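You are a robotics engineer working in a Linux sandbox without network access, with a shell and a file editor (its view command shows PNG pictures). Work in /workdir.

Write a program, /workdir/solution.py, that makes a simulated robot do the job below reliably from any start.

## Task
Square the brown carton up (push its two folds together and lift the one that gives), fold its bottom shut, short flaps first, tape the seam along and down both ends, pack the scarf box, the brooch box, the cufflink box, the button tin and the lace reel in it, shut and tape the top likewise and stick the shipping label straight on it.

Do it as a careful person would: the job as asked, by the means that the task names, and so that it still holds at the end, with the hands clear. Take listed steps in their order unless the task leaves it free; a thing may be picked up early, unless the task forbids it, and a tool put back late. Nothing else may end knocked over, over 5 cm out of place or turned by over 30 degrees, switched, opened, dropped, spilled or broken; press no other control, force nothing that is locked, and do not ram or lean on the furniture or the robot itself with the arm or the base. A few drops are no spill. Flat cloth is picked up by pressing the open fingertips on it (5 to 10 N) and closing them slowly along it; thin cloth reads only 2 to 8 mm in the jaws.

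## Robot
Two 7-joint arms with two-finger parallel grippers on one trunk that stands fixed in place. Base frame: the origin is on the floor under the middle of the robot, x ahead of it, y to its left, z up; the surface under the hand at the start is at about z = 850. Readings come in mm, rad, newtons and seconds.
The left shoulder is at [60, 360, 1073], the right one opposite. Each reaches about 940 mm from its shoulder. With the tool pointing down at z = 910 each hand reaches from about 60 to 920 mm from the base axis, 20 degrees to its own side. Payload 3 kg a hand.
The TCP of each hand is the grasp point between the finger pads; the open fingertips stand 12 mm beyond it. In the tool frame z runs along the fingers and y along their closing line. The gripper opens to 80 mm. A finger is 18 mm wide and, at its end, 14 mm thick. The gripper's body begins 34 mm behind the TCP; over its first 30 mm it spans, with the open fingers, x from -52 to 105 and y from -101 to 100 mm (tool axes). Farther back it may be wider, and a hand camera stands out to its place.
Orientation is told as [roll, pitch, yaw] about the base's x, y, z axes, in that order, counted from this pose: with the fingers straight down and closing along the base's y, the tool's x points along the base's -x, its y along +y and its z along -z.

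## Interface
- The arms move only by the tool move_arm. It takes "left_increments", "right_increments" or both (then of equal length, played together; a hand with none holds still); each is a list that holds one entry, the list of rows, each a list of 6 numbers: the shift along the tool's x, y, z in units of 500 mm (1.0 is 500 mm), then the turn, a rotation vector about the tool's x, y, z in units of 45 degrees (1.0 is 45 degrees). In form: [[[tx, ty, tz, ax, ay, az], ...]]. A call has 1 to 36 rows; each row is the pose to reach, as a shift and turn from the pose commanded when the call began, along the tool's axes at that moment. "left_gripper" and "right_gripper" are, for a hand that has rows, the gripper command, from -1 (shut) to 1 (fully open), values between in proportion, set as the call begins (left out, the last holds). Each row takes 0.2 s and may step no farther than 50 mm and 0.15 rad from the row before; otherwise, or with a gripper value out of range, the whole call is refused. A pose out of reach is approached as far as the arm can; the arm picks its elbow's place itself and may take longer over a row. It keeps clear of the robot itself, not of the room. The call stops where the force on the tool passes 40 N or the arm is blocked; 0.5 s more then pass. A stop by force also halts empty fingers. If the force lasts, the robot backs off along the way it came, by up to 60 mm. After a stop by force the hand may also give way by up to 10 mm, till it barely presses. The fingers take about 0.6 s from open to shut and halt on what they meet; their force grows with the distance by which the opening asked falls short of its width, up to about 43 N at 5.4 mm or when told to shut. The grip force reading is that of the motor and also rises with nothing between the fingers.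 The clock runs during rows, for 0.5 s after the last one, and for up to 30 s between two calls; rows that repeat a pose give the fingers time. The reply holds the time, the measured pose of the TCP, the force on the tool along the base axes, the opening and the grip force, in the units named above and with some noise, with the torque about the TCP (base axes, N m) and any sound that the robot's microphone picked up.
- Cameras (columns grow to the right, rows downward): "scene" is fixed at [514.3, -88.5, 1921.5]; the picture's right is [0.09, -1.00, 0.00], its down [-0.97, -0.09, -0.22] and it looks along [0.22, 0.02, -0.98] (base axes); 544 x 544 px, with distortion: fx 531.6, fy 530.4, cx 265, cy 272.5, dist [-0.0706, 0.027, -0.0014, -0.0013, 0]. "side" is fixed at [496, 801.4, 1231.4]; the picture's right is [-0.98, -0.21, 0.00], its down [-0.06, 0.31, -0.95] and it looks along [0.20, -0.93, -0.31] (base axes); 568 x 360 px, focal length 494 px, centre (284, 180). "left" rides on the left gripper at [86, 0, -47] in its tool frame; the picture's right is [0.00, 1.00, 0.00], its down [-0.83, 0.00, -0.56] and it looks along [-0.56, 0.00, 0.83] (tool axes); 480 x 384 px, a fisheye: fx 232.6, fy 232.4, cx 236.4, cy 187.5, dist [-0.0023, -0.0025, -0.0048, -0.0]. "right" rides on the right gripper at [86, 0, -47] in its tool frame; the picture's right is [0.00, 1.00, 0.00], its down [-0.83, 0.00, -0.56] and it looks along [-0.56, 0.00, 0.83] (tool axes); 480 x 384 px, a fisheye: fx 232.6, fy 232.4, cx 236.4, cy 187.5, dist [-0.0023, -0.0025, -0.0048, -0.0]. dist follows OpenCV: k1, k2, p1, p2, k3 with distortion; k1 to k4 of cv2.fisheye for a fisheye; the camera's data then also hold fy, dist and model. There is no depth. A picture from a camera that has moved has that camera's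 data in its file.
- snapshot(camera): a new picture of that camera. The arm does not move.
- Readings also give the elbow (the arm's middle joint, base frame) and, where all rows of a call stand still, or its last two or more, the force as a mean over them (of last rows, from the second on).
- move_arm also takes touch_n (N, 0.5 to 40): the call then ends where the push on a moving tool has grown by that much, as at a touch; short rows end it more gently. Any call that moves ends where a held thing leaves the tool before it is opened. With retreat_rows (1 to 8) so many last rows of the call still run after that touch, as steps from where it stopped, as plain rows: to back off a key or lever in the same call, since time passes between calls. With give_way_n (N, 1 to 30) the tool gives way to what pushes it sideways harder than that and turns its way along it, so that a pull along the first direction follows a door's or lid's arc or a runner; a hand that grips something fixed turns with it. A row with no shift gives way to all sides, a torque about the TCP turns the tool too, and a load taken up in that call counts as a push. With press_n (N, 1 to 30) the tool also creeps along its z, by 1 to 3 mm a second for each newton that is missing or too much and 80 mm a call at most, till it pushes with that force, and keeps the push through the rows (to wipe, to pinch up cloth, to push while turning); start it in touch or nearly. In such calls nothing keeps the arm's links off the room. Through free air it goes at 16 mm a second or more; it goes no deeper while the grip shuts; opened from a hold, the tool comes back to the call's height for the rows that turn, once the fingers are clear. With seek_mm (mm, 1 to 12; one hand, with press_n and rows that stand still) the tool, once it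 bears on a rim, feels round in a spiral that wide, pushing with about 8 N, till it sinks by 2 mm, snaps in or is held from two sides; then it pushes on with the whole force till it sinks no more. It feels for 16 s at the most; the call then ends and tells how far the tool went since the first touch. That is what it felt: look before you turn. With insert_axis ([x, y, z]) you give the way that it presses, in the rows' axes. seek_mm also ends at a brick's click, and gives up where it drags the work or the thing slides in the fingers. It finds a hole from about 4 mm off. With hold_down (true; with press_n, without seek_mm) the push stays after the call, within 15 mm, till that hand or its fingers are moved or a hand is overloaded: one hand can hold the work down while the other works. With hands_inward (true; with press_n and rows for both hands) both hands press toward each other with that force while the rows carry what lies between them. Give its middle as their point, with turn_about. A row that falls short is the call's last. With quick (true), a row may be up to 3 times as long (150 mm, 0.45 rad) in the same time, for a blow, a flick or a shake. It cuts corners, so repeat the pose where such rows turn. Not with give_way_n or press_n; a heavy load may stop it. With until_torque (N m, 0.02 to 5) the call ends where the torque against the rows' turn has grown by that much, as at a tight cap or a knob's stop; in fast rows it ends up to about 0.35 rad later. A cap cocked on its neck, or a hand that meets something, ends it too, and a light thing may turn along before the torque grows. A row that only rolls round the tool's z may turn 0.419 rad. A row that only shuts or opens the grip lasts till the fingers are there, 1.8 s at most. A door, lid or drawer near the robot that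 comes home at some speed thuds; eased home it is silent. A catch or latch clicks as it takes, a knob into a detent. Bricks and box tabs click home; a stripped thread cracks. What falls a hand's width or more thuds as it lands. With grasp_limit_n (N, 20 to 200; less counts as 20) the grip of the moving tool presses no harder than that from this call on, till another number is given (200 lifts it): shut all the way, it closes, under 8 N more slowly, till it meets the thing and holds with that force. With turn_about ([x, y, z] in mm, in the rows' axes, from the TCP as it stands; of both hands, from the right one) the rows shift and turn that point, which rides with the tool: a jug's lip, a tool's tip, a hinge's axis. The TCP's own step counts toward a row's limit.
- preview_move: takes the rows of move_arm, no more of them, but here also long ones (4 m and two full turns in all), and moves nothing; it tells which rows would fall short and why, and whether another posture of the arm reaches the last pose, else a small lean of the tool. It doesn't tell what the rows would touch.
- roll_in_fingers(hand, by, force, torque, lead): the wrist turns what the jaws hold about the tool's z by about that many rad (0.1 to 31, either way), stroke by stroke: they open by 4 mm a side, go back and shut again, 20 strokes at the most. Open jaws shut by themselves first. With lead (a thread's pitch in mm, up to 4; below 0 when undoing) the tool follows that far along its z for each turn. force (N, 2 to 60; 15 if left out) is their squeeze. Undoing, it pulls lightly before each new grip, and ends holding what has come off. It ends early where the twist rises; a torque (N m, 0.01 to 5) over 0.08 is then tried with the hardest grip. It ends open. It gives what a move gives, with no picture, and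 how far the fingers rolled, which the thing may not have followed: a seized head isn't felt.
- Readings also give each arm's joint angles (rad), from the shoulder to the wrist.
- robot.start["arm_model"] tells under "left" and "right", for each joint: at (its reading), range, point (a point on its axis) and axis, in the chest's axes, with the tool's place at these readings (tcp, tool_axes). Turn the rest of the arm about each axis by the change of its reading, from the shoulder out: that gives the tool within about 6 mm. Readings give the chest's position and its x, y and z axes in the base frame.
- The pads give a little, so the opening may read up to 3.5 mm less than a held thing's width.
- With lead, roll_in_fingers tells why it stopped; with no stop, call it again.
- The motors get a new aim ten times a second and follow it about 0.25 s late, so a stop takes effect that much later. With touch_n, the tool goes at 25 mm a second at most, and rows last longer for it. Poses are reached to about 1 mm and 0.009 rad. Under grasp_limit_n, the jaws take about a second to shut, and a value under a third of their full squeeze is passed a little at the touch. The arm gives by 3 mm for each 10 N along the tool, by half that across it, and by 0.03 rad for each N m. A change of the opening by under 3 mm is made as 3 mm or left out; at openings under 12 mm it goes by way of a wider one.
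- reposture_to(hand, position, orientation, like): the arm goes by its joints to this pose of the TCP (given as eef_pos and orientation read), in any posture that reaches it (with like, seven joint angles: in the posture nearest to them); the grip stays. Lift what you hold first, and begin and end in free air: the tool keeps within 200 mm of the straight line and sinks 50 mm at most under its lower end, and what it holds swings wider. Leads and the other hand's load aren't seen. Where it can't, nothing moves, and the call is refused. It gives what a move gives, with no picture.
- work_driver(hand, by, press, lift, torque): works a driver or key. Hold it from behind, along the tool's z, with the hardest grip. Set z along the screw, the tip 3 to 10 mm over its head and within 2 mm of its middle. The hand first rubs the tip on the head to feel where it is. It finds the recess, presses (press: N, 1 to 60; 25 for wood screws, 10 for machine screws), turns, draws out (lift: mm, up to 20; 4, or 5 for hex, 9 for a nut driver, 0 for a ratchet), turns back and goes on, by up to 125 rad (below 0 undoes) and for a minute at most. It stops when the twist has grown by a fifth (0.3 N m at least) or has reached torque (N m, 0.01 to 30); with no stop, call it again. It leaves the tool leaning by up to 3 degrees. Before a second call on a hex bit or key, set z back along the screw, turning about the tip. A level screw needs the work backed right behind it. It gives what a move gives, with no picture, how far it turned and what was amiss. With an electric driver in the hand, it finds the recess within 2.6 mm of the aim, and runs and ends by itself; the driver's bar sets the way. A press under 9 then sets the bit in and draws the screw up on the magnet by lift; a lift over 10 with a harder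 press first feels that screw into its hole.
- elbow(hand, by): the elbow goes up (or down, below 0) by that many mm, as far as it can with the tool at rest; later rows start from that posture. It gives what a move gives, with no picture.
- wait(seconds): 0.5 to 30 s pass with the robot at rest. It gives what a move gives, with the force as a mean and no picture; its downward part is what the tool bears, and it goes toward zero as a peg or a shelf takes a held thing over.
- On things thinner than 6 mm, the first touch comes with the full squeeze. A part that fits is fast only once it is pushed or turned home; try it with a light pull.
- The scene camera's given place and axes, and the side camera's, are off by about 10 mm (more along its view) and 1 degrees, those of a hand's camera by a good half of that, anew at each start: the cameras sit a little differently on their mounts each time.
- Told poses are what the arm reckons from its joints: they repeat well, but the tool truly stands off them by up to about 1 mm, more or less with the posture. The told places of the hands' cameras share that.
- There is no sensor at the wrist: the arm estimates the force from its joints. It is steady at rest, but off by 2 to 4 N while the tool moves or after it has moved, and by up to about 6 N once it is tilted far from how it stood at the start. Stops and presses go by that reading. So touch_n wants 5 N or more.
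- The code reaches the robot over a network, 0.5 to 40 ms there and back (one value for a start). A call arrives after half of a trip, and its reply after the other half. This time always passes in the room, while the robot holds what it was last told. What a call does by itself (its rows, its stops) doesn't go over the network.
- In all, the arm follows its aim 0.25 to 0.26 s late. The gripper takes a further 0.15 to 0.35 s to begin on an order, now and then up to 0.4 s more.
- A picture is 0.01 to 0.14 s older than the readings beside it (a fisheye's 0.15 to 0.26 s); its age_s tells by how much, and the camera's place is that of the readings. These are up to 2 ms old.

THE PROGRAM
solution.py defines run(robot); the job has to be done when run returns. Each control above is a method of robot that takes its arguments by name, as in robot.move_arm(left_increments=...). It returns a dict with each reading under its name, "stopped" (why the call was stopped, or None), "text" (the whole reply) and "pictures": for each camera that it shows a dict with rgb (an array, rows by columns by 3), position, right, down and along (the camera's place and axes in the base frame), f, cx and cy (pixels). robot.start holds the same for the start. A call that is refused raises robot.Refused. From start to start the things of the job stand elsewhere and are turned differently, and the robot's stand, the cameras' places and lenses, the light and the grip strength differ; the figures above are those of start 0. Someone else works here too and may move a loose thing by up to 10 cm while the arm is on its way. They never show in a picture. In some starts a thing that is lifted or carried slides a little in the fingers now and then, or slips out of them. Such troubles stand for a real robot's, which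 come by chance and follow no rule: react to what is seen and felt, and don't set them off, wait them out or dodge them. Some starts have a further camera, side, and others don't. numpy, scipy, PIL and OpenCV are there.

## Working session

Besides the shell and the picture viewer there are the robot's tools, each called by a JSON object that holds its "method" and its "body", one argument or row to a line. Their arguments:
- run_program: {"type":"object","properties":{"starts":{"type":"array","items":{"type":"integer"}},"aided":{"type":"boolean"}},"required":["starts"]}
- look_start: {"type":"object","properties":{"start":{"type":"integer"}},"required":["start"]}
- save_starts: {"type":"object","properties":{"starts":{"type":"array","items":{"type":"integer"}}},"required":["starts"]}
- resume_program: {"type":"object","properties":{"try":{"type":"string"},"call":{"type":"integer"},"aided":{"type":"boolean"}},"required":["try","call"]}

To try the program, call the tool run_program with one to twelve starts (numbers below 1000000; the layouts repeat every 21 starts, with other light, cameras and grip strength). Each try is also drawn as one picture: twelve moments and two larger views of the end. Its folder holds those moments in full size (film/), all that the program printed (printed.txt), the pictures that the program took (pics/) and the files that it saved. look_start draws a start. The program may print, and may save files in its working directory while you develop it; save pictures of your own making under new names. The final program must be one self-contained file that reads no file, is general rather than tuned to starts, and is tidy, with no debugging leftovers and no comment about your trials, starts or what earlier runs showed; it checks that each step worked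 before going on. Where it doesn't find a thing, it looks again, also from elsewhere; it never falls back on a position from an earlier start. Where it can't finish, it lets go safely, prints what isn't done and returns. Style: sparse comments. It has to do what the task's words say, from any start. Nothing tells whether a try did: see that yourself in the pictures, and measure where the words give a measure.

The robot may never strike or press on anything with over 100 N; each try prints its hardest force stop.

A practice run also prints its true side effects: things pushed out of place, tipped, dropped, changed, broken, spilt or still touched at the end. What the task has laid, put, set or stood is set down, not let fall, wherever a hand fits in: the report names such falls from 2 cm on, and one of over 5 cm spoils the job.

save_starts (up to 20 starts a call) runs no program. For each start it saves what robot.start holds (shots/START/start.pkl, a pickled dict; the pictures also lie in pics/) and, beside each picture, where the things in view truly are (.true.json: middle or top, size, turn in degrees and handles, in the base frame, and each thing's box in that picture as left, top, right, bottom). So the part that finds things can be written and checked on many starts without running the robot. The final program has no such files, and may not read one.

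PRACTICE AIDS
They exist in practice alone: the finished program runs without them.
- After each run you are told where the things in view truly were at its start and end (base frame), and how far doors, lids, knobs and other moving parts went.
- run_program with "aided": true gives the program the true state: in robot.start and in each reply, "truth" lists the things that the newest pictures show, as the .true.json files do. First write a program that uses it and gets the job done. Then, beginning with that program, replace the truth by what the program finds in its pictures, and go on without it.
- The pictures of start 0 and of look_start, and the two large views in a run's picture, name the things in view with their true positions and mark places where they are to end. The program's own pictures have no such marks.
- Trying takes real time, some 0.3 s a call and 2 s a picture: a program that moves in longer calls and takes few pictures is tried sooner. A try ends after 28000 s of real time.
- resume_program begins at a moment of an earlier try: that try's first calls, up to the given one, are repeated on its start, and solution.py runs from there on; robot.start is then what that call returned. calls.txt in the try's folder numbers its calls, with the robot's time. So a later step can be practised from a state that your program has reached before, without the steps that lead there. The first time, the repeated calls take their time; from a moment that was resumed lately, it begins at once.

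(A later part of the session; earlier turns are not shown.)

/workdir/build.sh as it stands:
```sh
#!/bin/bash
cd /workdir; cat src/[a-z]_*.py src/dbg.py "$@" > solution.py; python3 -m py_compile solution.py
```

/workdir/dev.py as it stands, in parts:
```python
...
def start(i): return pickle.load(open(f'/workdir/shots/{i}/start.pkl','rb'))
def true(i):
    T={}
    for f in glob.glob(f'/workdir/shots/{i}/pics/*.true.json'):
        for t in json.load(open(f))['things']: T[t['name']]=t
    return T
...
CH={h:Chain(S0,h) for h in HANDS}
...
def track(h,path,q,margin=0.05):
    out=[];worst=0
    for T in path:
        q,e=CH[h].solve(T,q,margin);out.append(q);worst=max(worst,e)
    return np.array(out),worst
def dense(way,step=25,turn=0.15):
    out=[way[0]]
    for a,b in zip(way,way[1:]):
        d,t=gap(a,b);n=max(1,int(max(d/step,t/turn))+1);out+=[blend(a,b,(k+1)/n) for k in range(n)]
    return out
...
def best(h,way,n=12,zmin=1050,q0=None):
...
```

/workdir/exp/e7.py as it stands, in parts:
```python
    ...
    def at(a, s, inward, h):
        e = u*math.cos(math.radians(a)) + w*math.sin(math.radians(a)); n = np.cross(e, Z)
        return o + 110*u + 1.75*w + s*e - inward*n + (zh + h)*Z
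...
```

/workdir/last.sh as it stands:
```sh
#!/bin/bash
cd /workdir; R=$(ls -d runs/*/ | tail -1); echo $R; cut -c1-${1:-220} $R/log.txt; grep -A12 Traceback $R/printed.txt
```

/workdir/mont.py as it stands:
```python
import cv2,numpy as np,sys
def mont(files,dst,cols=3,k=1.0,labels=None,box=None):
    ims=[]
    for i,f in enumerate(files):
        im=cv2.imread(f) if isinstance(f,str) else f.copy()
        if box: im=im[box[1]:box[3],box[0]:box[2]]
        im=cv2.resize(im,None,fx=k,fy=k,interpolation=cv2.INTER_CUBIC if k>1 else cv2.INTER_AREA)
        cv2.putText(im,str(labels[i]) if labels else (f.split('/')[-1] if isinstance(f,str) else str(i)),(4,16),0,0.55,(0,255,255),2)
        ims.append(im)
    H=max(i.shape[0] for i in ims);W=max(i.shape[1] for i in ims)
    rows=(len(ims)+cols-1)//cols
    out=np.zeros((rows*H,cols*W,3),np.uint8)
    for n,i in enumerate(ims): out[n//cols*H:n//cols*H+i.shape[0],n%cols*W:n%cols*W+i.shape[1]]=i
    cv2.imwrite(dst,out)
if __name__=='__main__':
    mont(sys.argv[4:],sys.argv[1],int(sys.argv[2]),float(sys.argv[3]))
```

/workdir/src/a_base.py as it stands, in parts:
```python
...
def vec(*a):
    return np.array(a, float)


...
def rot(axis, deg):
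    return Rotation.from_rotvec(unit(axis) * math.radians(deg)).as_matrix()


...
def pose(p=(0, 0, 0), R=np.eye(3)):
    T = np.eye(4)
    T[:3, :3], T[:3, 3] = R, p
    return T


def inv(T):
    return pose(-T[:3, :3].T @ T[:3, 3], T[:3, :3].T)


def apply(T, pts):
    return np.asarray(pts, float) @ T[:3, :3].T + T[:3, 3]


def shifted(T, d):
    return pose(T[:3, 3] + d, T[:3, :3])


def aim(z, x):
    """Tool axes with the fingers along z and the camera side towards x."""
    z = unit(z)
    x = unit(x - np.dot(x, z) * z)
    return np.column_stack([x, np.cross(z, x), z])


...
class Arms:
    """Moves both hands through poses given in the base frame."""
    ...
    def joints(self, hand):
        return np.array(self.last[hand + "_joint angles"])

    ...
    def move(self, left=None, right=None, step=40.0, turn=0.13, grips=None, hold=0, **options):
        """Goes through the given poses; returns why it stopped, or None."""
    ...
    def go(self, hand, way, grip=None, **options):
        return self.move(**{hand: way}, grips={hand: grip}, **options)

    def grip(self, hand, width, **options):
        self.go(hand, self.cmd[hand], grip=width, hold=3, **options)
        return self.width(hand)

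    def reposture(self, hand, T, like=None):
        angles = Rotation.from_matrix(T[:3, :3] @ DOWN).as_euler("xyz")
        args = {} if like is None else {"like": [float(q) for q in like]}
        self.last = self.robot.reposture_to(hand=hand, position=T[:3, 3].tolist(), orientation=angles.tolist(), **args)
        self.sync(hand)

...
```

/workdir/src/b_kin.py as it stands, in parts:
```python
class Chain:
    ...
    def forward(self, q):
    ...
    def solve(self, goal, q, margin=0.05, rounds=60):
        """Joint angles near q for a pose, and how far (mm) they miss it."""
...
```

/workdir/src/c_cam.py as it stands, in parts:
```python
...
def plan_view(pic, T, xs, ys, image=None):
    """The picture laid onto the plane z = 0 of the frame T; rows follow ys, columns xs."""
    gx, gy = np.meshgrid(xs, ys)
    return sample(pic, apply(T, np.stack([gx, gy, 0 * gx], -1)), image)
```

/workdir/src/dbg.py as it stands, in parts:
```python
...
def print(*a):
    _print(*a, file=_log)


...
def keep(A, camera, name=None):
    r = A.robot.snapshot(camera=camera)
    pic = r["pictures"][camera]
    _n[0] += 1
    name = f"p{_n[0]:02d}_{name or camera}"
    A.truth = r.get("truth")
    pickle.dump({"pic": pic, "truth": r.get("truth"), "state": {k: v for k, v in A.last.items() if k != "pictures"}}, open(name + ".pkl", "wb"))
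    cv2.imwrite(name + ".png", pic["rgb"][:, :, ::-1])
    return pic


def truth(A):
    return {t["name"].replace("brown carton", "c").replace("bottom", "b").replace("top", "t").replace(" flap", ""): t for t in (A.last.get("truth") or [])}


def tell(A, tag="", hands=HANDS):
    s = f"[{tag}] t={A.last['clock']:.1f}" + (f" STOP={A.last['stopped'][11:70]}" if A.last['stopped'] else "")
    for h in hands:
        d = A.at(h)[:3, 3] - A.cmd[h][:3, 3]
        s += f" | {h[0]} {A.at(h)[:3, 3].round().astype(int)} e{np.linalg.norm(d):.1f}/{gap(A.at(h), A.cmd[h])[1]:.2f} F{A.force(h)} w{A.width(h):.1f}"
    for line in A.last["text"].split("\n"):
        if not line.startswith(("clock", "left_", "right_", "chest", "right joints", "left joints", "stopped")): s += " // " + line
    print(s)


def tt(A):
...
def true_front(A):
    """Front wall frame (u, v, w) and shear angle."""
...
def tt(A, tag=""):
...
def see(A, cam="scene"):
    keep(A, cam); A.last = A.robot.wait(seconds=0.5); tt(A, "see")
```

```bash
cd /workdir; sed -i 's|if not line.startswith(("clock",|if not line.startswith(("stops so far", "clock",|' src/dbg.py; ./last.sh 170 | sed 's|// stops.*||'; R=$(ls -d runs/*/ | tail -1); python3 mont.py v/a.png 3 1 $R/p0[2-6]*.png
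```

```text
runs/016_start2/
      see wall=50 b[L0 R-0 F1 B-1] t[- - - B0] at [683.2  51.  987.3] yaw -92.8 v[   2   -1 -100]
[placed] t=101.2 | l [ 722  -21 1112] e0.0/0.00 F[ 1.2 -0.2 -0.1] w3.4 // left hand out of reach, approached as far as the arm can: row 4 (row 4: the arm is stretched; sh
       wall=50 b[L0 R-0 F1 B-2] t[- - - B0] at [668.   27.9 999. ] yaw -92.6 v[   4   -2 -100]
       wall=50 b[L0 R-0 F1 B-0] t[- - - B0] at [668.   20.9 976.3] yaw -90.2 v[   0    0 -100]
[regrip] t=110.3 | l [ 610  120 1101] e11.5/0.01 F[-0.6 -0.8 21. ] w0.0 
       wall=52 b[L-12 R-0 F22 B-0] t[L-2 - F1 -] at [643.4  33.1 974.2] yaw -85.6 v[   4    0 -100]
[ready] t=115.3 | r [ 672 -156 1051] e0.5/0.00 F[-2.3  4.  -0.8] w0.0 
[-0.1  0.3  0.2  1.9  1.1  1.2  1.1]
[55] t=117.8 | l [ 610  120 1101] e11.2/0.01 F[ 0.6 -0.7 19.6] w0.0 | r [ 699 -124 1051] e1.0/0.00 F[-3.7  2.8 -1.9] w0.0 
       wall=57 b[L-11 R-0 F24 B-0] t[- R2 - -] at [646.3  38.3 974.7] yaw -85.6 v[   4    0 -100]
[65] t=119.5 | l [ 610  120 1100] e10.3/0.01 F[ 0.6 -0.8 18. ] w0.0 | r [ 709 -108 1051] e1.7/0.00 F[-2.9  2.6 -2. ] w0.0 
       wall=64 b[L-9 R-0 F26 B-0] t[- R1 - -] at [648.5  46.7 975.5] yaw -85.6 v[   6    0 -100]
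[75] t=121.3 | l [ 610  120 1098] e8.5/0.01 F[ 0.9 -0.7 14. ] w0.0 | r [ 718  -89 1050] e0.6/0.00 F[-3.5  3.1 -3. ] w0.0 
       wall=72 b[L-7 R-0 F31 B-0] t[- R1 - -] at [648.5  55.9 976.8] yaw -85.7 v[   8    0 -100]
[85] t=123.0 | l [ 610  120 1096] e6.5/0.01 F[ 0.8 -0.3 10.9] w0.0 | r [ 723  -70 1050] e1.1/0.00 F[-2.2  2.3 -2.9] w0.0 
       wall=80 b[L-4 R-0 F35 B-0] t[- R0 - -] at [647.4  65.7 977.6] yaw -85.7 v[  10    0 -100]
[90] t=124.3 | l [ 610  120 1096] e6.3/0.01 F[ 1.3 -0.4  9.7] w0.0 | r [ 724  -59 1051] e1.0/0.00 F[-4.   2.5 -1.8] w0.2 
       wall=84 b[L-2 R0 F36 B-0] t[- R0 - -] at [647.   70.8 977.6] yaw -85.6 v[ 10   0 -99]
      see wall=84 b[L-2 R0 F36 B-0] t[- R0 - -] at [646.9  70.9 977.6] yaw -85.5 v[ 10   0 -99]
[f15] t=127.0 | l [ 610  120 1094] e4.0/0.01 F[0.6 0.1 7.4] w0.0 | r [ 715  -54 1054] e0.8/0.00 F[-1.4  2.3 -4.1] w0.0 
       wall=86 b[L-2 R0 F40 B-0] t[- R0 - -] at [644.4  73.7 978.6] yaw -85.8 v[ 12   0 -99]
[f30] t=128.8 | l [ 609  120 1093] e3.6/0.01 F[-0.5  0.3  7. ] w0.0 | r [ 704  -47 1054] e0.9/0.00 F[-0.5  1.7 -1.8] w0.0 
       wall=89 b[L-2 R1 F41 B-0] t[- R0 - -] at [643.3  77.4 978.5] yaw -85.9 v[ 12   0 -99]
[f45] t=130.5 | l [ 609  121 1092] e2.7/0.01 F[-1.1  0.6  5.8] w0.0 | r [ 695  -41 1051] e1.0/0.00 F[-0.6  1.3 -2.9] w0.0 
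       wall=94 b[L-2 R-0 F42 B-0] t[- R0 - -] at [639.   81.8 977.3] yaw -88.4 v[ 11   0 -99]
[f60] t=132.2 | l [ 609  121 1092] e2.9/0.01 F[-2.1  2.1  5. ] w0.0 | r [ 685  -38 1049] e3.1/0.00 F[-0.1 -0.7 -1.6] w0.0 
       wall=96 b[L-2 R-2 F42 B-0] t[- R0 - -] at [637.8  85.2 976.7] yaw -89.0 v[ 11  -1 -99]
[f75] t=133.5 | l [ 609  122 1092] e3.0/0.01 F[-0.9  2.4  4.5] w0.0 | r [ 685  -34 1047] e5.2/0.00 F[-1.3 -3.4  3.6] w0.0 
       wall=97 b[L-2 R-3 F42 B-0] t[- R-0 - -] at [638.3  87.8 976.9] yaw -87.9 v[ 11  -1 -99]
[f90] t=134.8 | l [ 609  122 1092] e3.3/0.00 F[-0.8  2.7  4.3] w0.0 | r [ 686  -31 1041] e5.4/0.01 F[-0.1 -4.6  4.7] w0.0 
       wall=98 b[L-2 R-4 F42 B-0] t[- R-1 - -] at [638.1  89.5 977. ] yaw -87.7 v[ 11  -1 -99]
[f100] t=136.1 | l [ 609  122 1092] e3.1/0.01 F[-0.8  2.7  4.4] w0.0 | r [ 686  -30 1037] e5.8/0.01 F[-1.  -3.7  4.4] w0.0 
       wall=98 b[L-2 R-4 F42 B-0] t[- R-1 - -] at [637.8  90.5 976.8] yaw -87.7 v[ 11  -1 -99]
[f110] t=137.4 | l [ 609  121 1092] e3.0/0.01 F[-0.6  2.3  4. ] w0.0 | r [ 686  -29 1032] e4.6/0.00 F[-0.3 -2.4  3. ] w0.0 
       wall=99 b[L-2 R-5 F42 B-0] t[- R-2 - -] at [637.8  91.2 976.8] yaw -87.8 v[ 11  -1 -99]
      see wall=100 b[L-2 R-5 F42 B-0] t[- R-2 - -] at [637.7  91.7 976.8] yaw -87.7 v[ 11  -1 -99]
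      see wall=100 b[L-2 R-5 F42 B-0] t[- R-2 - -] at [637.7  92.  976.8] yaw -87.7 v[ 11  -1 -99]
[h10] t=141.0 | l [ 609  121 1092] e3.0/0.01 F[-1.7  1.4  5.4] w0.0 | r [ 685  -32 1038] e0.8/0.00 F[-1.8  1.8 -5.4] w0.0 
       wall=98 b[L-2 R-4 F44 B-0] t[- R-2 - -] at [637.5  88.  980.4] yaw -87.5 v[ 13  -3 -99]
[h20] t=142.5 | l [ 609  121 1093] e3.4/0.01 F[-0.9  1.3  6. ] w0.0 | r [ 684  -32 1048] e1.2/0.00 F[-1.2  1.4 -6.4] w0.0 
       wall=98 b[L-2 R-5 F45 B-0] t[- R-2 - -] at [638.3  87.4 982.5] yaw -86.3 v[ 15  -4 -99]
[h35] t=144.2 | l [ 609  121 1093] e3.5/0.01 F[-1.1  1.5  6.1] w0.0 | r [ 685  -32 1063] e0.7/0.00 F[-0.2  2.  -5.6] w0.0 
       wall=97 b[L-1 R-3 F45 B-0] t[- R-2 - -] at [641.5  87.5 983.5] yaw -83.5 v[ 16  -3 -99]
[h60] t=146.6 | l [ 610  121 1094] e4.3/0.01 F[-0.5  2.5  6.4] w0.0 | r [ 685  -31 1088] e0.4/0.00 F[-1.6  3.3 -4.8] w0.0 
       wall=94 b[L-1 R-1 F45 B-0] t[- R-1 - -] at [645.2  86.4 985.5] yaw -80.3 v[ 18  -3 -98]
      see wall=81 b[L-4 R2 F42 B-0] t[L8 - - -] at [641.7  67.9 979. ] yaw -84.9 v[ 13   0 -99]
```

View /workdir/v/a.png

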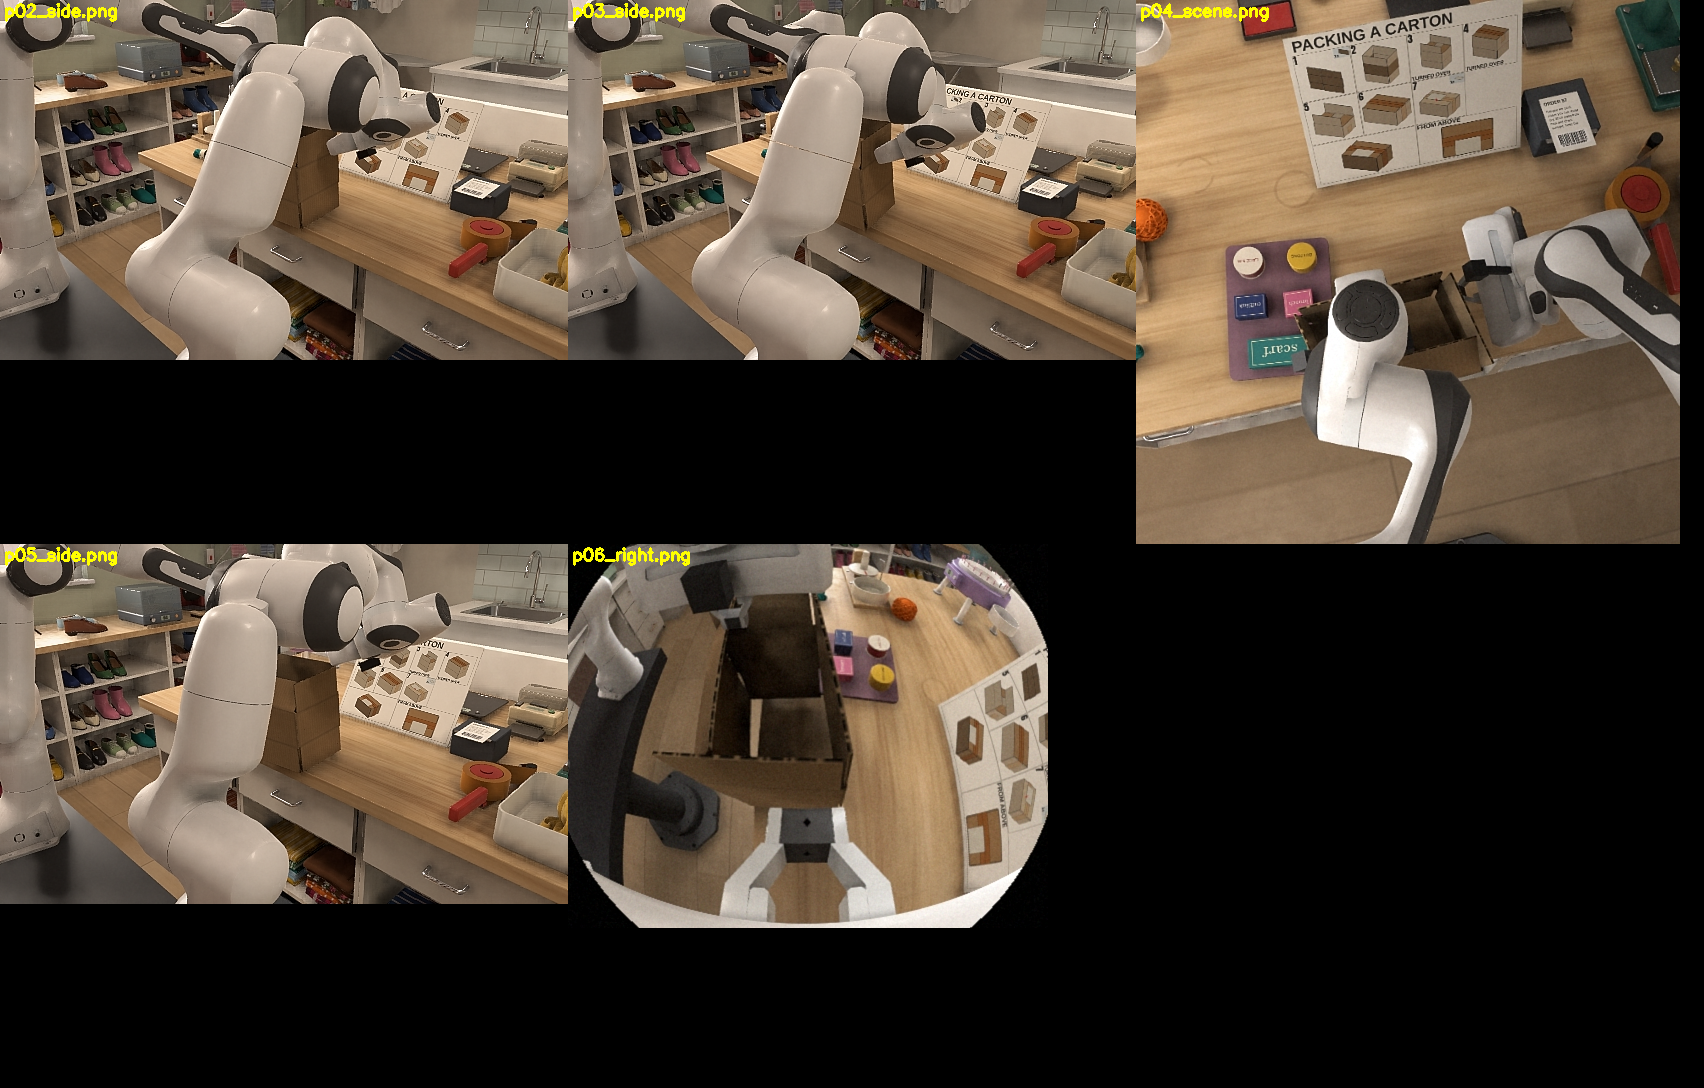

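```bash
cd /workdir; cat > /tmp/k5.py <<'EOF'
exec(open('/workdir/dev.py').read())
ims=[]
for i in range(21):
    T=true(i);c=T['brown carton'];m=T.get('order board');g=T.get('red tape gun');l=T.get('shipping label')
    s=f"{i:2d} c{c['centre'][:2]} {c['yaw']:.0f}"
    if m:
        R=rot(Z,m['yaw'])[:2,:2];P=np.array([[a*m['size'][0]/2,b*m['size'][1]/2] for a in(1,-1) for b in(1,-1)])@R.T+m['centre'][:2]
        s+=f" mat{m['centre'][:2]} {m['yaw']:.0f} ymin {P[:,1].min():.0f} x {P[:,0].min():.0f}..{P[:,0].max():.0f}"
    it=[T[k]['centre'][:2] for k in ('scarf box','brooch box','cufflink box','button tin','lace reel') if k in T]
    it=np.array(it);s+=f" items x{it[:,0].min():.0f}..{it[:,0].max():.0f} y{it[:,1].min():.0f}..{it[:,1].max():.0f}"
    if g: s+=f" gun{g['centre'][:2]} {g['yaw']:.0f}"
    if l: s+=f" lab{l['centre'][:2]} {l['yaw']:.0f}"
    print(s.replace('.0',''))
    st=start(i);im=plan_view(st['pictures']['scene'],pose(vec(0,0,850),rot(Z,-90)),np.arange(-500,700,3.),np.arange(1100,450,-3.))[:,:,::-1].copy()
    for x in (500,600): cv2.line(im,(0,int((1100-x)/3)),(30,int((1100-x)/3)),(0,255,255),1)
    cv2.putText(im,str(i),(2,14),0,.5,(0,255,255),1);ims.append(im)
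ims+=[ims[0]*0]*3
cv2.imwrite('v/a.png',np.vstack([np.hstack(ims[k:k+4]) for k in range(0,24,4)]))
EOF
python3 /tmp/k5.py
```

```text
 0 c[748, -86] -102 items x698..809 y119..293 lab[895, -419] -88
 1 c[735, -85] -106 items x646..784 y140..304 lab[871, -428] -84
 2 c[715, -15] -95 items x686..859 y210..315 lab[984, -318] -89
 3 c[681, -115] -95 items x625..782 y151..299 lab[938, -438] -97
 4 c[692, -41] -63 mat[717, 285] -17 ymin 138 x 590..844 items x646..763 y192..366 lab[880, -378] -90Traceback (most recent call last):
  File "/tmp/k5.py", line 4, in <module>
    T=true(i);c=T['brown carton'];m=T.get('order board');g=T.get('red tape gun');l=T.get('shipping label')
                ~^^^^^^^^^^^^^^^^
KeyError: 'brown carton'
```

View /workdir/v/a.png

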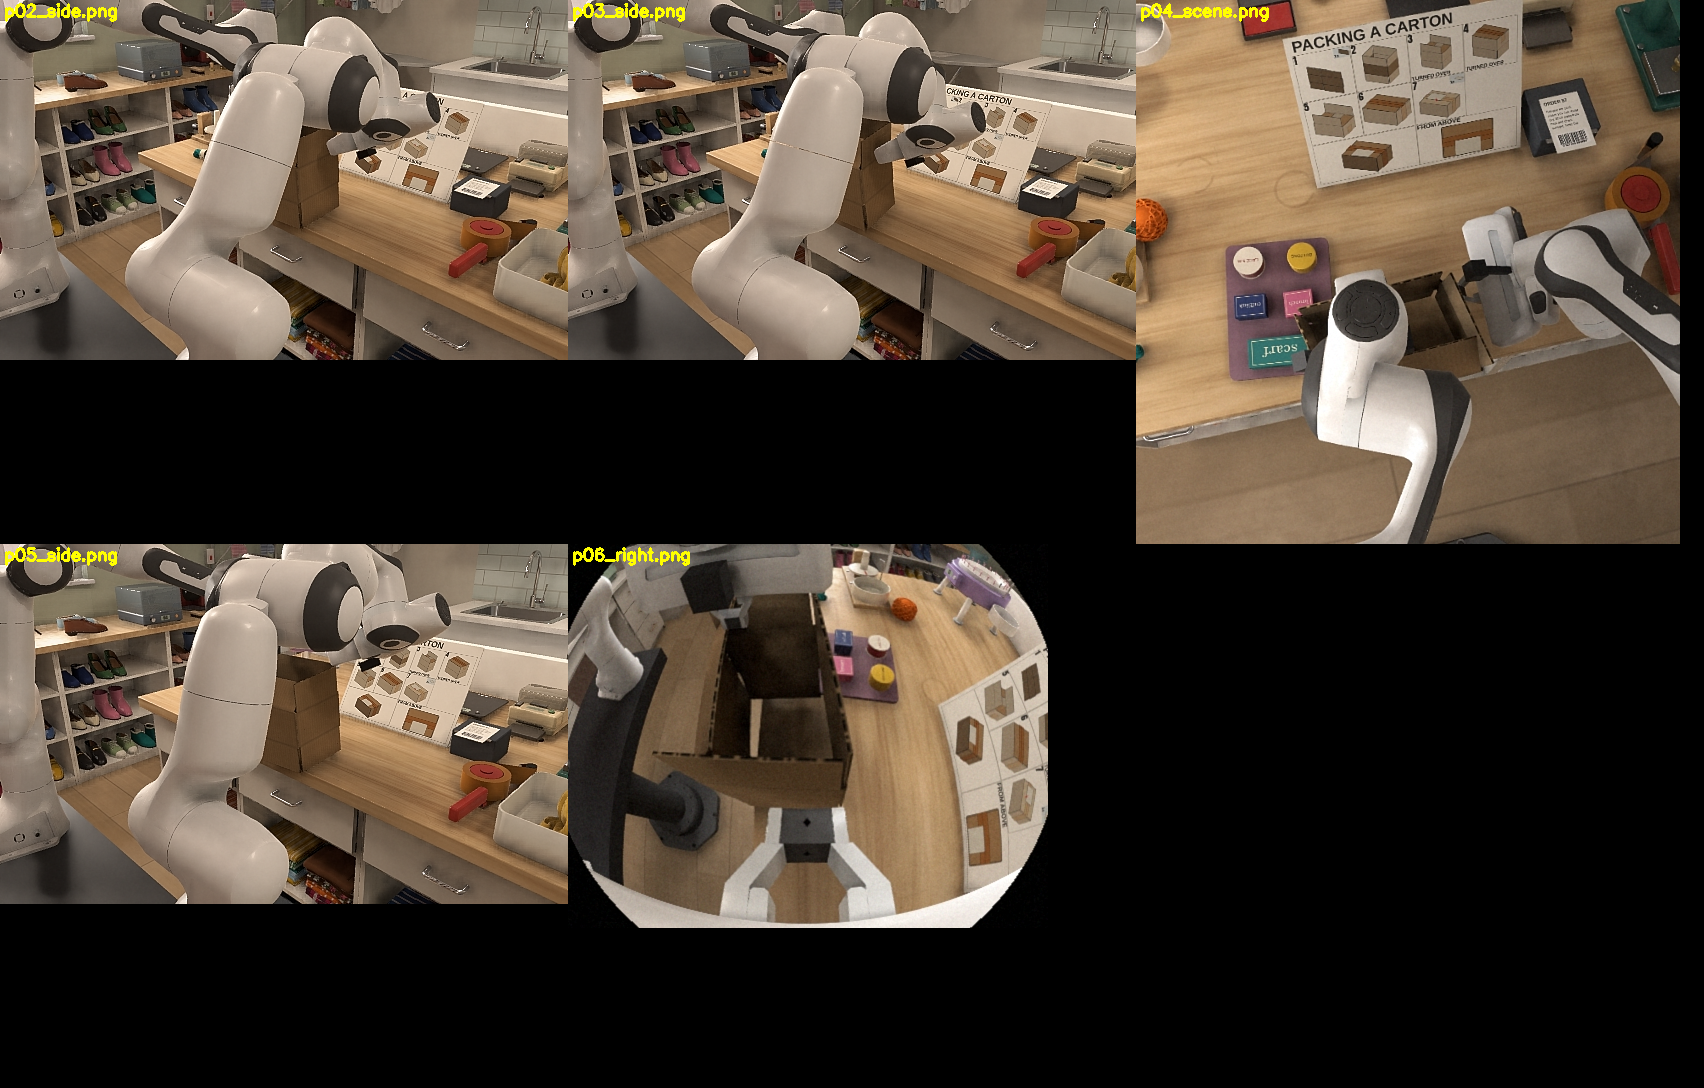

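```bash
cd /workdir; sed -i "s/c=T\['brown carton'\]/c=T.get('brown carton',{'centre':[0,0],'yaw':0})/" /tmp/k5.py; python3 /tmp/k5.py | tail -16 && python3 -c "
import cv2;im=cv2.imread('v/a.png');print(im.shape)"
```

```text
 5 c[0, 0] 0 mat[709, 272] -44 ymin 116 x 554..864 items x617..768 y179..333 lab[865, -373] -93
 6 c[725, -89] -83 items x687..802 y111..286 lab[874, -426] -91
 7 c[714, 26] -82 mat[738, 273] 89 ymin 176 x 611..865 items x653..822 y223..321 lab[881, -328] -89
 8 c[720, 5] -90 items x717..885 y212..308 lab[884, -332] -90
 9 c[711, -20] -101 items x717..885 y212..308 lab[902, -324] -95
10 c[683, 20] -92 items x717..885 y212..308 lab[843, -321] -87
11 c[730, -5] -97 items x687..803 y193..368 lab[904, -316] -90
12 c[721, -29] -92 mat[755, 245] -87 ymin 144 x 625..885 items x669..840 y193..293 lab[944, -378] -90
13 c[667, 2] -81 mat[728, 255] 100 ymin 140 x 588..868 items x645..818 y207..316 lab[897, -322] -92
14 c[693, -78] -82 items x652..766 y167..341 lab[884, -432] -90
15 c[746, 73] -109 items x717..885 y262..358 lab[894, -270] -98
16 c[675, 57] -94 mat[699, 373] 85 ymin 267 x 566..832 items x614..786 y318..420 lab[861, -274] -87
17 c[687, 13] -84 mat[722, 262] 83 ymin 152 x 586..858 items x638..810 y204..310 lab[910, -328] -87
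18 c[710, -34] -69 mat[714, 286] 169 ymin 145 x 597..831 items x667..777 y203..377 lab[903, -324] -95
19 c[0, 0] 0 items x677..797 y229..403 lab[852, -272] -89
20 c[680, -52] -56 mat[714, 233] -110 ymin 101 x 564..864 items x620..794 y188..307 lab[884, -432] -90
(1302, 1600, 3)
```

View /workdir/v/a.png

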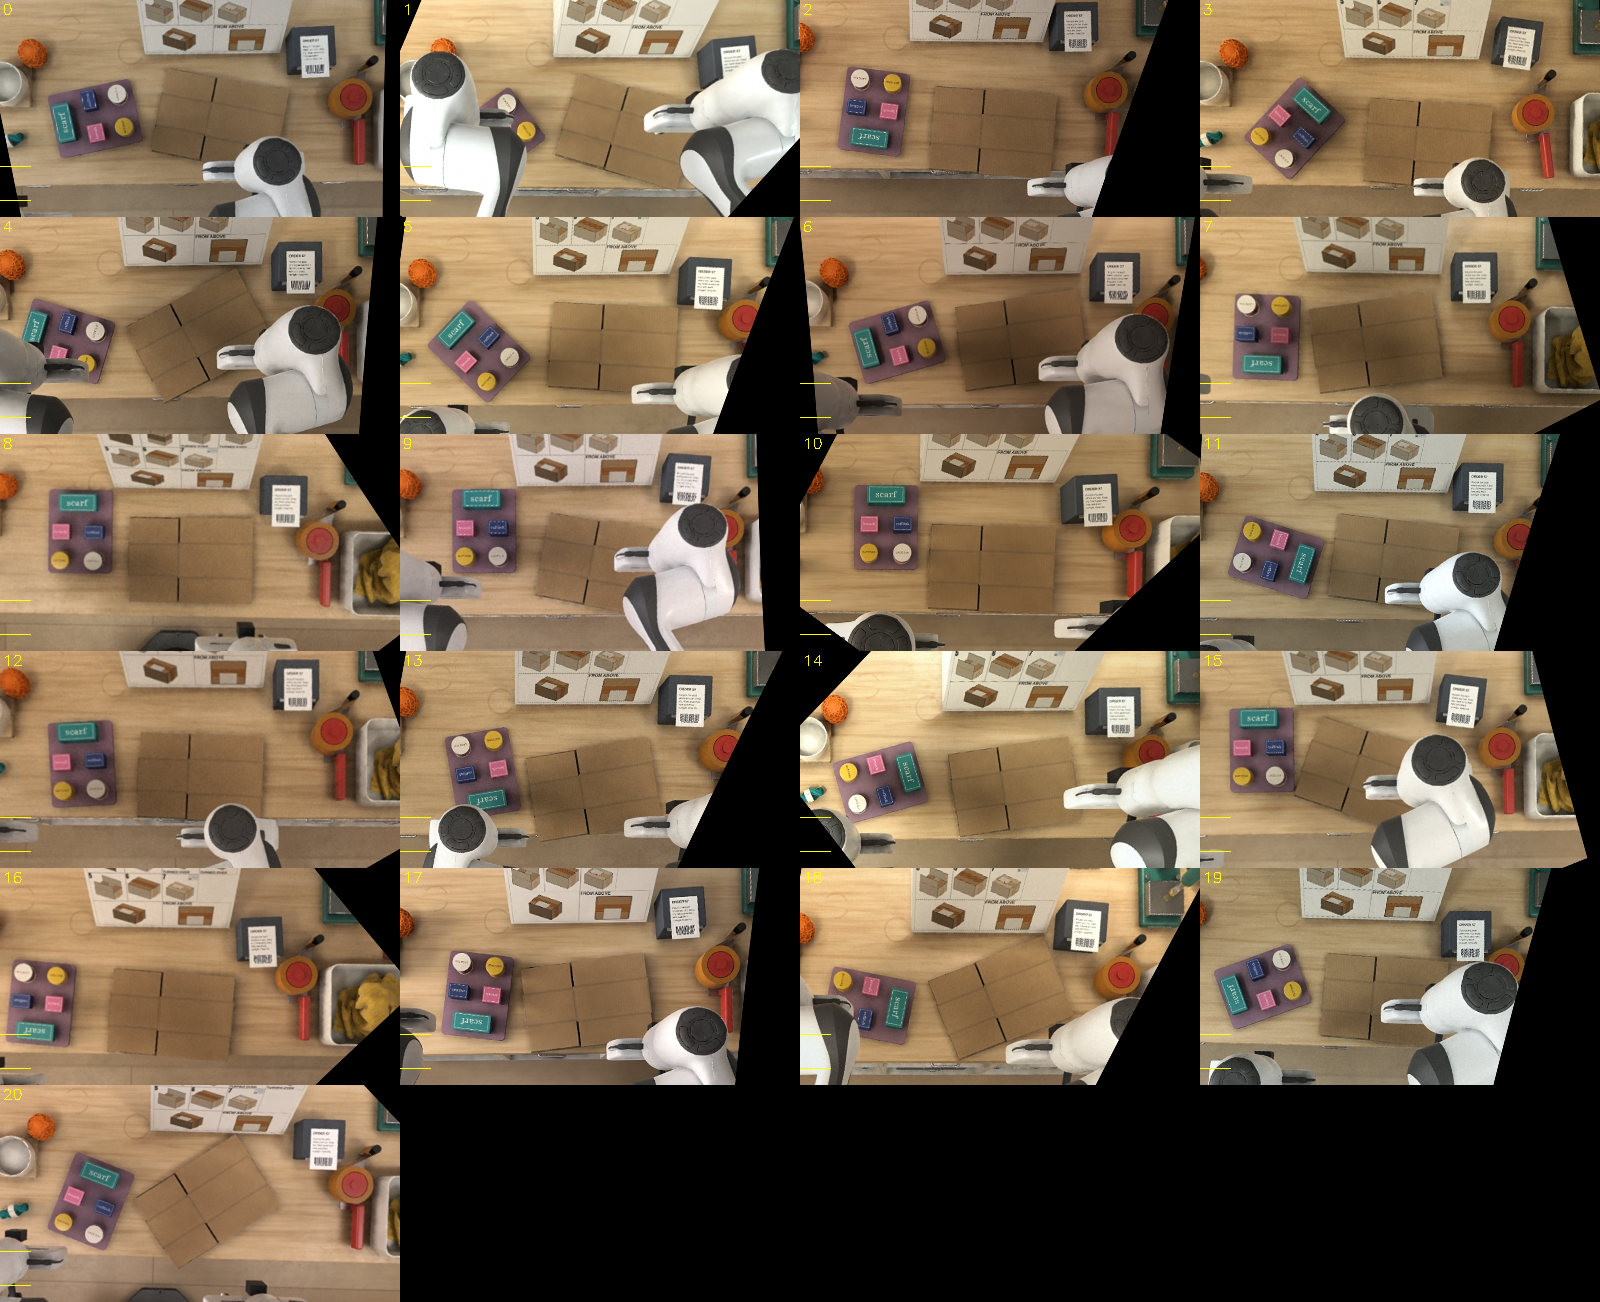

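```bash
cd /workdir; cat > /tmp/k6.py <<'EOF'
exec(open('/workdir/dev.py').read())
c=CH['left']
for edge,yl,yc in ((585,-65,0),(540,-160,-80),(500,20,0)):
    hinge=vec(edge+140-50.7,yl-110,958)
    T=pose(hinge-60*X,aim(X,-Y))
    # tube corners in tool frame
    P=np.array([[v,u,w] for v in (-75,176) for u,w in((-110,0),(110,0),(-14,-115),(206,-115))])+hinge
    P=apply(inv(T),P)
    q,e=c.solve(shifted(T,-70*X),[1.6,.4,-.8,2.2,-2,.8,-2.04]);Q,w=track('left',dense([shifted(T,-70*X),T,shifted(T,140*Z)]),q);print(q,Q[-1],w)
    E=pose(vec(edge+30,yc,850+176.4+60),aim(-Z,Y))
    qe,e=c.solve(shifted(E,50*Z),[.6,.3,0,1.7,0,1.2,-1]);print(qe,e)
    for t in np.linspace(0,1,9):
        F=c.forward(Q[-1]+t*(qe-Q[-1]))[0];W=apply(F,P)
        print('  %.2f'%t,F[:3,3].round(),F[:3,2],'tube x %.0f..%.0f y %.0f..%.0f zmin %.0f'%(W[:,0].min()-edge,W[:,0].max()-edge,W[:,1].min(),W[:,1].max(),W[:,2].min()-850))
EOF
python3 /tmp/k6.py
```

```text
[ 1.6   0.76 -0.66  1.81 -1.72  0.95 -2.1 ] [ 1.5   0.62 -0.73  1.67 -1.73  0.8  -2.34] 0.014627087306955873
[ 0.59  0.33 -0.01  1.46  0.    1.35 -1.  ] 0.19591366014359457
  0.00 [ 614. -175. 1098.] [ 1. -0.  0.] tube x 14..265 y -285..31 zmin 133
  0.12 [ 640. -135. 1101.] [ 0.98  0.18 -0.11] tube x -7..309 y -238..54 zmin 45
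  0.25 [ 659.  -94. 1100.] [ 0.91  0.33 -0.26] tube x -23..334 y -186..57 zmin -24
  0.38 [ 668.  -57. 1097.] [ 0.79  0.43 -0.43] tube x -25..333 y -165..78 zmin -67
  0.50 [ 668.  -27. 1093.] [ 0.65  0.47 -0.6 ] tube x -9..306 y -156..95 zmin -83
  0.62 [ 661.   -6. 1093.] [ 0.48  0.44 -0.76] tube x 4..273 y -199..150 zmin -73
  0.75 [ 649.    5. 1098.] [ 0.31  0.34 -0.89] tube x 10..240 y -221..170 zmin -45
  0.88 [ 633.    6. 1112.] [ 0.15  0.19 -0.97] tube x 19..196 y -222..155 zmin -2
  1.00 [ 615.    0. 1136.] [ 0. -0. -1.] tube x 30..145 y -206..110 zmin 50
[ 1.61  0.9  -0.58  1.54 -1.52  1.02 -2.3 ] [ 1.5   0.76 -0.63  1.43 -1.51  0.9  -2.53] 0.01220841762959964
[ 0.68  0.38  0.04  1.39 -0.01  1.38 -0.85] 0.003827616610787174
  0.00 [ 569. -270. 1098.] [ 1. -0.  0.] tube x 14..265 y -380..-64 zmin 133
  0.12 [ 598. -227. 1095.] [ 0.98  0.16 -0.15] tube x -8..311 y -330..-44 zmin 30
  0.25 [ 617. -186. 1091.] [ 0.9   0.29 -0.32] tube x -29..337 y -279..-45 zmin -44
  0.38 [ 627. -150. 1086.] [ 0.79  0.36 -0.49] tube x -35..339 y -261..-31 zmin -85
  0.50 [ 627. -120. 1084.] [ 0.65  0.39 -0.66] tube x -22..314 y -253..-18 zmin -93
  0.62 [ 620.  -99. 1086.] [ 0.49  0.35 -0.8 ] tube x 3..273 y -296..37 zmin -75
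  0.75 [ 608.  -86. 1095.] [ 0.32  0.27 -0.91] tube x 9..242 y -315..63 zmin -40
  0.88 [ 590.  -80. 1111.] [ 0.15  0.15 -0.98] tube x 19..199 y -310..59 zmin 4
  1.00 [ 570.  -80. 1136.] [ 0. -0. -1.] tube x 30..145 y -286..30 zmin 50
[ 1.78  0.5  -0.68  2.23 -1.81  1.12 -1.96] [ 1.75  0.25 -0.82  2.14 -1.92  1.01 -2.23] 0.006769191206337202
[ 0.64  0.1   0.02  1.78 -0.    1.27 -0.92] 0.1453522809522599
  0.00 [ 529.  -90. 1098.] [ 1. -0.  0.] tube x 14..265 y -200..116 zmin 133
  0.12 [ 550.  -57. 1098.] [ 0.97  0.2  -0.12] tube x -16..305 y -161..140 zmin 45
  0.25 [ 563.  -26. 1095.] [ 0.89  0.35 -0.27] tube x -41..323 y -114..133 zmin -27
  0.38 [ 568.   -1. 1091.] [ 0.77  0.46 -0.44] tube x -49..317 y -107..144 zmin -73
  0.50 [ 566.   17. 1088.] [ 0.62  0.49 -0.61] tube x -37..287 y -102..139 zmin -92
  0.62 [ 560.   25. 1089.] [ 0.45  0.46 -0.77] tube x -17..248 y -161..181 zmin -84
  0.75 [ 550.   24. 1096.] [ 0.29  0.35 -0.89] tube x -8..219 y -200..190 zmin -53
  0.88 [ 540.   15. 1111.] [ 0.13  0.2  -0.97] tube x 9..184 y -214..165 zmin -7
  1.00 [ 530.    0. 1136.] [ 0. -0. -1.] tube x 30..145 y -206..110 zmin 50
```

```bash
cd /workdir; cat > src/m_steps.py <<'EOF'


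# The carton, in mm. Its creases lie at the inner faces of the card.
LONG, SHORT, CARD, FLAP = 220.0, 150.0, 3.5, 75.0
WALL, SUNK = 101.4, 4.1
RIM_UP, RIM_DOWN = CARD + WALL, FLAP + WALL
TIP = vec(0, 0, 12)


def sin(deg):
    return math.sin(math.radians(deg))


def cos(deg):
    return math.cos(math.radians(deg))


def leaning(point, out, tilt, camera=1, corner=TIP):
    """A hand leaning towards `out`, its camera on that side (1) or opposite (-1), `corner` at the point."""
    R = aim(-Z * cos(tilt) - out * sin(tilt), camera * (out * cos(tilt) - Z * sin(tilt)))
    return pose(point - R @ corner, R)


def slide_flat(A, now, goal):
    hand = pose(vec(100, 0, 22), aim(-Z, -Y))
    A.go("right", shifted(now @ hand, 40 * Z), grip=80)
    A.go("right", shifted(now @ hand, 12 * Z))
    A.go("right", shifted(now @ hand, -10 * Z), step=4, touch_n=6)
    hand[2, 3] += A.at("right")[2, 3] - (now @ hand)[2, 3] - 3
    A.go("right", [now @ hand, goal @ hand], step=8, turn=0.03, hold=1)
    A.go("right", shifted(goal @ hand, 60 * Z))


def square_up(A, F):
    o, u = F[:3, 3], F[:3, 0]

    def left(s, h):
        return leaning(o + s * u + h * Z, -u, 7, 1, vec(-9, 0, 12))

    def right(s, h, tilt=20):
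        return leaning(o + s * u + h * Z, u, tilt, -1, vec(9, 0, 12))

    A.move(left(-122, 70), right(272, 70), grips={"left": 0, "right": 0})
    A.move(left(-118, 3.3), right(268, 8.2), step=10, hold=1)
    A.move(left(-106, 3.3), right(248, 8.2), step=2, hold=2)
    tell(A, "in")
    lefts, rights = [], []
    for a in (6, 12, 20):
        lefts.append(left(-106, 3.3))
        rights.append(right(98 + 150 * cos(a) + a / 5, 3 + 150 * sin(a)))
    A.move(lefts, rights, step=3)
    tell(A, "20"); tt(A)
    lefts, rights = [], []
    for a in (30, 45, 60, 75, 88, 97):
        lefts.append(left(-110 - max(0, 36 - 59 * cos(a) / sin(a)), 12 if a > 70 else 4))
        rights.append(right(110 + 146 * cos(a), CARD + 146 * sin(a), min(40, a)))
    A.move(lefts, rights, step=6, turn=0.06, hold=2)
    tell(A, "top"); tt(A)
    A.move(lefts[:0:-1], rights[:0:-1], step=8)
    A.move([left(-135, 20), left(-150, 200)], [right(250, 110, 40), right(280, 220, 20)])


def stand_up(A, F, shear, S):
    """Takes the lying tube by its upper bottom flap and stands it with that flap nearest the robot."""
    u, v = F[:3, 0], F[:3, 1]
    hinge = apply(F, vec(SHORT * cos(shear), -WALL / 2, 1.5 * CARD + SHORT * sin(shear)))
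    T = pose(hinge - 60 * v, aim(v, u))
    A.grip("left", 60)
    A.reposture("left", shifted(T, 50 * Z - 110 * v), like=[1.6, 0.6, -0.7, 2.0, -1.8, 0.9, -2.1])
    A.go("left", [shifted(T, 5 * Z - 45 * v), shifted(T, 5 * Z)], step=20, hold=1)
    A.grip("left", 0)
    tell(A, "grip", ["left"]); tt(A)
    end = S @ pose(vec(0, -(SHORT + CARD) / 2, RIM_DOWN + 60), aim(-Z, -X))
    way = [shifted(T, 60 * Z), shifted(T, 170 * Z)]
    for t in np.linspace(0, 1, 9)[1:]:
        R = rot(Z, 180 * t**1.5) @ rot(-u, 90 * min(1, 1.3 * t)) @ T[:3, :3]
        p = T[:3, 3] + t * (end - T)[:3, 3]
        way.append(pose(vec(p[0], p[1], S[2, 3] + np.interp(t, (0, 0.25, 0.7, 1), (280, 360, 360, 300))), R))
    A.go("left", way + [shifted(end, 25 * Z)], step=25, turn=0.11)
    tell(A, "turned", ["left"]); tt(A); print(A.joints("left"))
    A.go("left", end, step=6, hold=1)
    tell(A, "down", ["left"]); tt(A)
EOF
cat > exp/e8.py <<'EOF'


def flat(A):
    F0 = true_front(A)[0]
    return pose(vec(*F0[:2, 3], 850), rot(Z, math.degrees(math.atan2(F0[1, 0], F0[0, 0]))))


def run(robot):
    A = Arms(robot)
    see(A)
    edge = 585
    F = pose(vec(edge + 140, -45, 850), rot(Z, -90))
    slide_flat(A, flat(A), F); tt(A)
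    F = flat(A)
    square_up(A, F); see(A)
    S = pose(vec(edge + 110, -10, 850), rot(Z, -90))
    stand_up(A, flat(A), 43, S); see(A)
EOF
./build.sh exp/e8.py
cat > /tmp/k7.py <<'EOF'
exec(open('/workdir/dev.py').read())
c=CH['left']
for edge,yl,yc in ((585,-65,0),(540,-160,-80),(500,20,0)):
    hinge=vec(edge+140-50.7,yl-110,958)
    T=pose(hinge-60*X,aim(X,-Y));u=-Y
    P=np.array([[v,u_,w] for v in (-75,176) for u_,w in((-110,0),(110,0),(-14,-115),(206,-115))])+hinge
    P=apply(inv(T),P)
    end=pose(vec(edge+33,yc,850+176.4+60),aim(-Z,Y))
    way = [shifted(T,-110*X+50*Z),T,shifted(T, 60 * Z), shifted(T, 170 * Z)]
    for t in np.linspace(0, 1, 9)[1:]:
        R = rot(Z, 180 * t**1.5) @ rot(-u, 90 * min(1, 1.3 * t)) @ T[:3, :3]
        p = T[:3, 3] + t * (end - T)[:3, 3]
        way.append(pose(vec(p[0], p[1], 850 + np.interp(t, (0, 0.25, 0.7, 1), (280, 360, 360, 300))), R))
    print(best('left',way+[end],q0=[1.6, 0.6, -0.7, 2.0, -1.8, 0.9, -2.1]))
    W=np.array([apply(F,P) for F in dense(way[3:])]);print(W.min((0,1))-[edge,0,850],W.max((0,1))-[edge,0,850])
EOF
python3 /tmp/k7.py
```

```text
miss  17 margin 0.05 j4 maxdq 0.33 [ 1.7  0.6 -0.7  1.9 -1.7  1.  -2.2][ 0.9  0.4 -0.4  1.6  0.1  1.2 -1.1]
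[-200.45 -285.     64.  ] [271.35 117.74 375.24]
miss  43 margin 0.05 j4 maxdq 0.46 [ 1.7  0.8 -0.6  1.6 -1.5  1.1 -2.3][ 0.9  0.4 -0.2  1.5  0.1  1.3 -0.9]
[-200.45 -380.     64.  ] [271.35  30.   375.24]
miss   0 margin 0.63 j7 maxdq 0.20 [ 1.9  0.3 -0.7  2.3 -1.8  1.2 -2.1][ 1.6  0.2 -1.1  1.9  0.2  1.2 -1.1]
[-200.45 -246.74   64.  ] [271.35 180.11 375.24]
```

```bash
cd /workdir; sed -i 's|p = T\[:3, 3\] + t \* (end - T)|p = T[:3, 3] + min(1, 2.5 * t) * (end - T)|; s|(280, 360, 360, 300)|(270, 330, 330, 290)|' /tmp/k7.py src/m_steps.py; python3 /tmp/k7.py; ./build.sh exp/e8.py
```

```text
miss   0 margin 0.57 j7 maxdq 0.14 [ 1.7  0.6 -0.7  1.9 -1.7  1.  -2.2][ 1.2  0.5 -0.8  1.5  0.3  1.3 -1.2]
[-198.6 -285.    54. ] [272.28 203.46 345.24]
miss   0 margin 0.37 j4 maxdq 0.14 [ 1.7  0.8 -0.6  1.6 -1.5  1.1 -2.3][ 1.2  0.5 -0.7  1.5  0.3  1.3 -1. ]
[-198.6 -380.    54. ] [272.28 122.52 345.24]
miss   0 margin 0.71 j7 maxdq 0.17 [ 1.9  0.3 -0.7  2.3 -1.8  1.2 -2.1][ 1.7  0.3 -1.1  1.9  0.2  1.2 -1.1]
[-198.6  -235.49   54.  ] [272.28 217.32 345.24]
```

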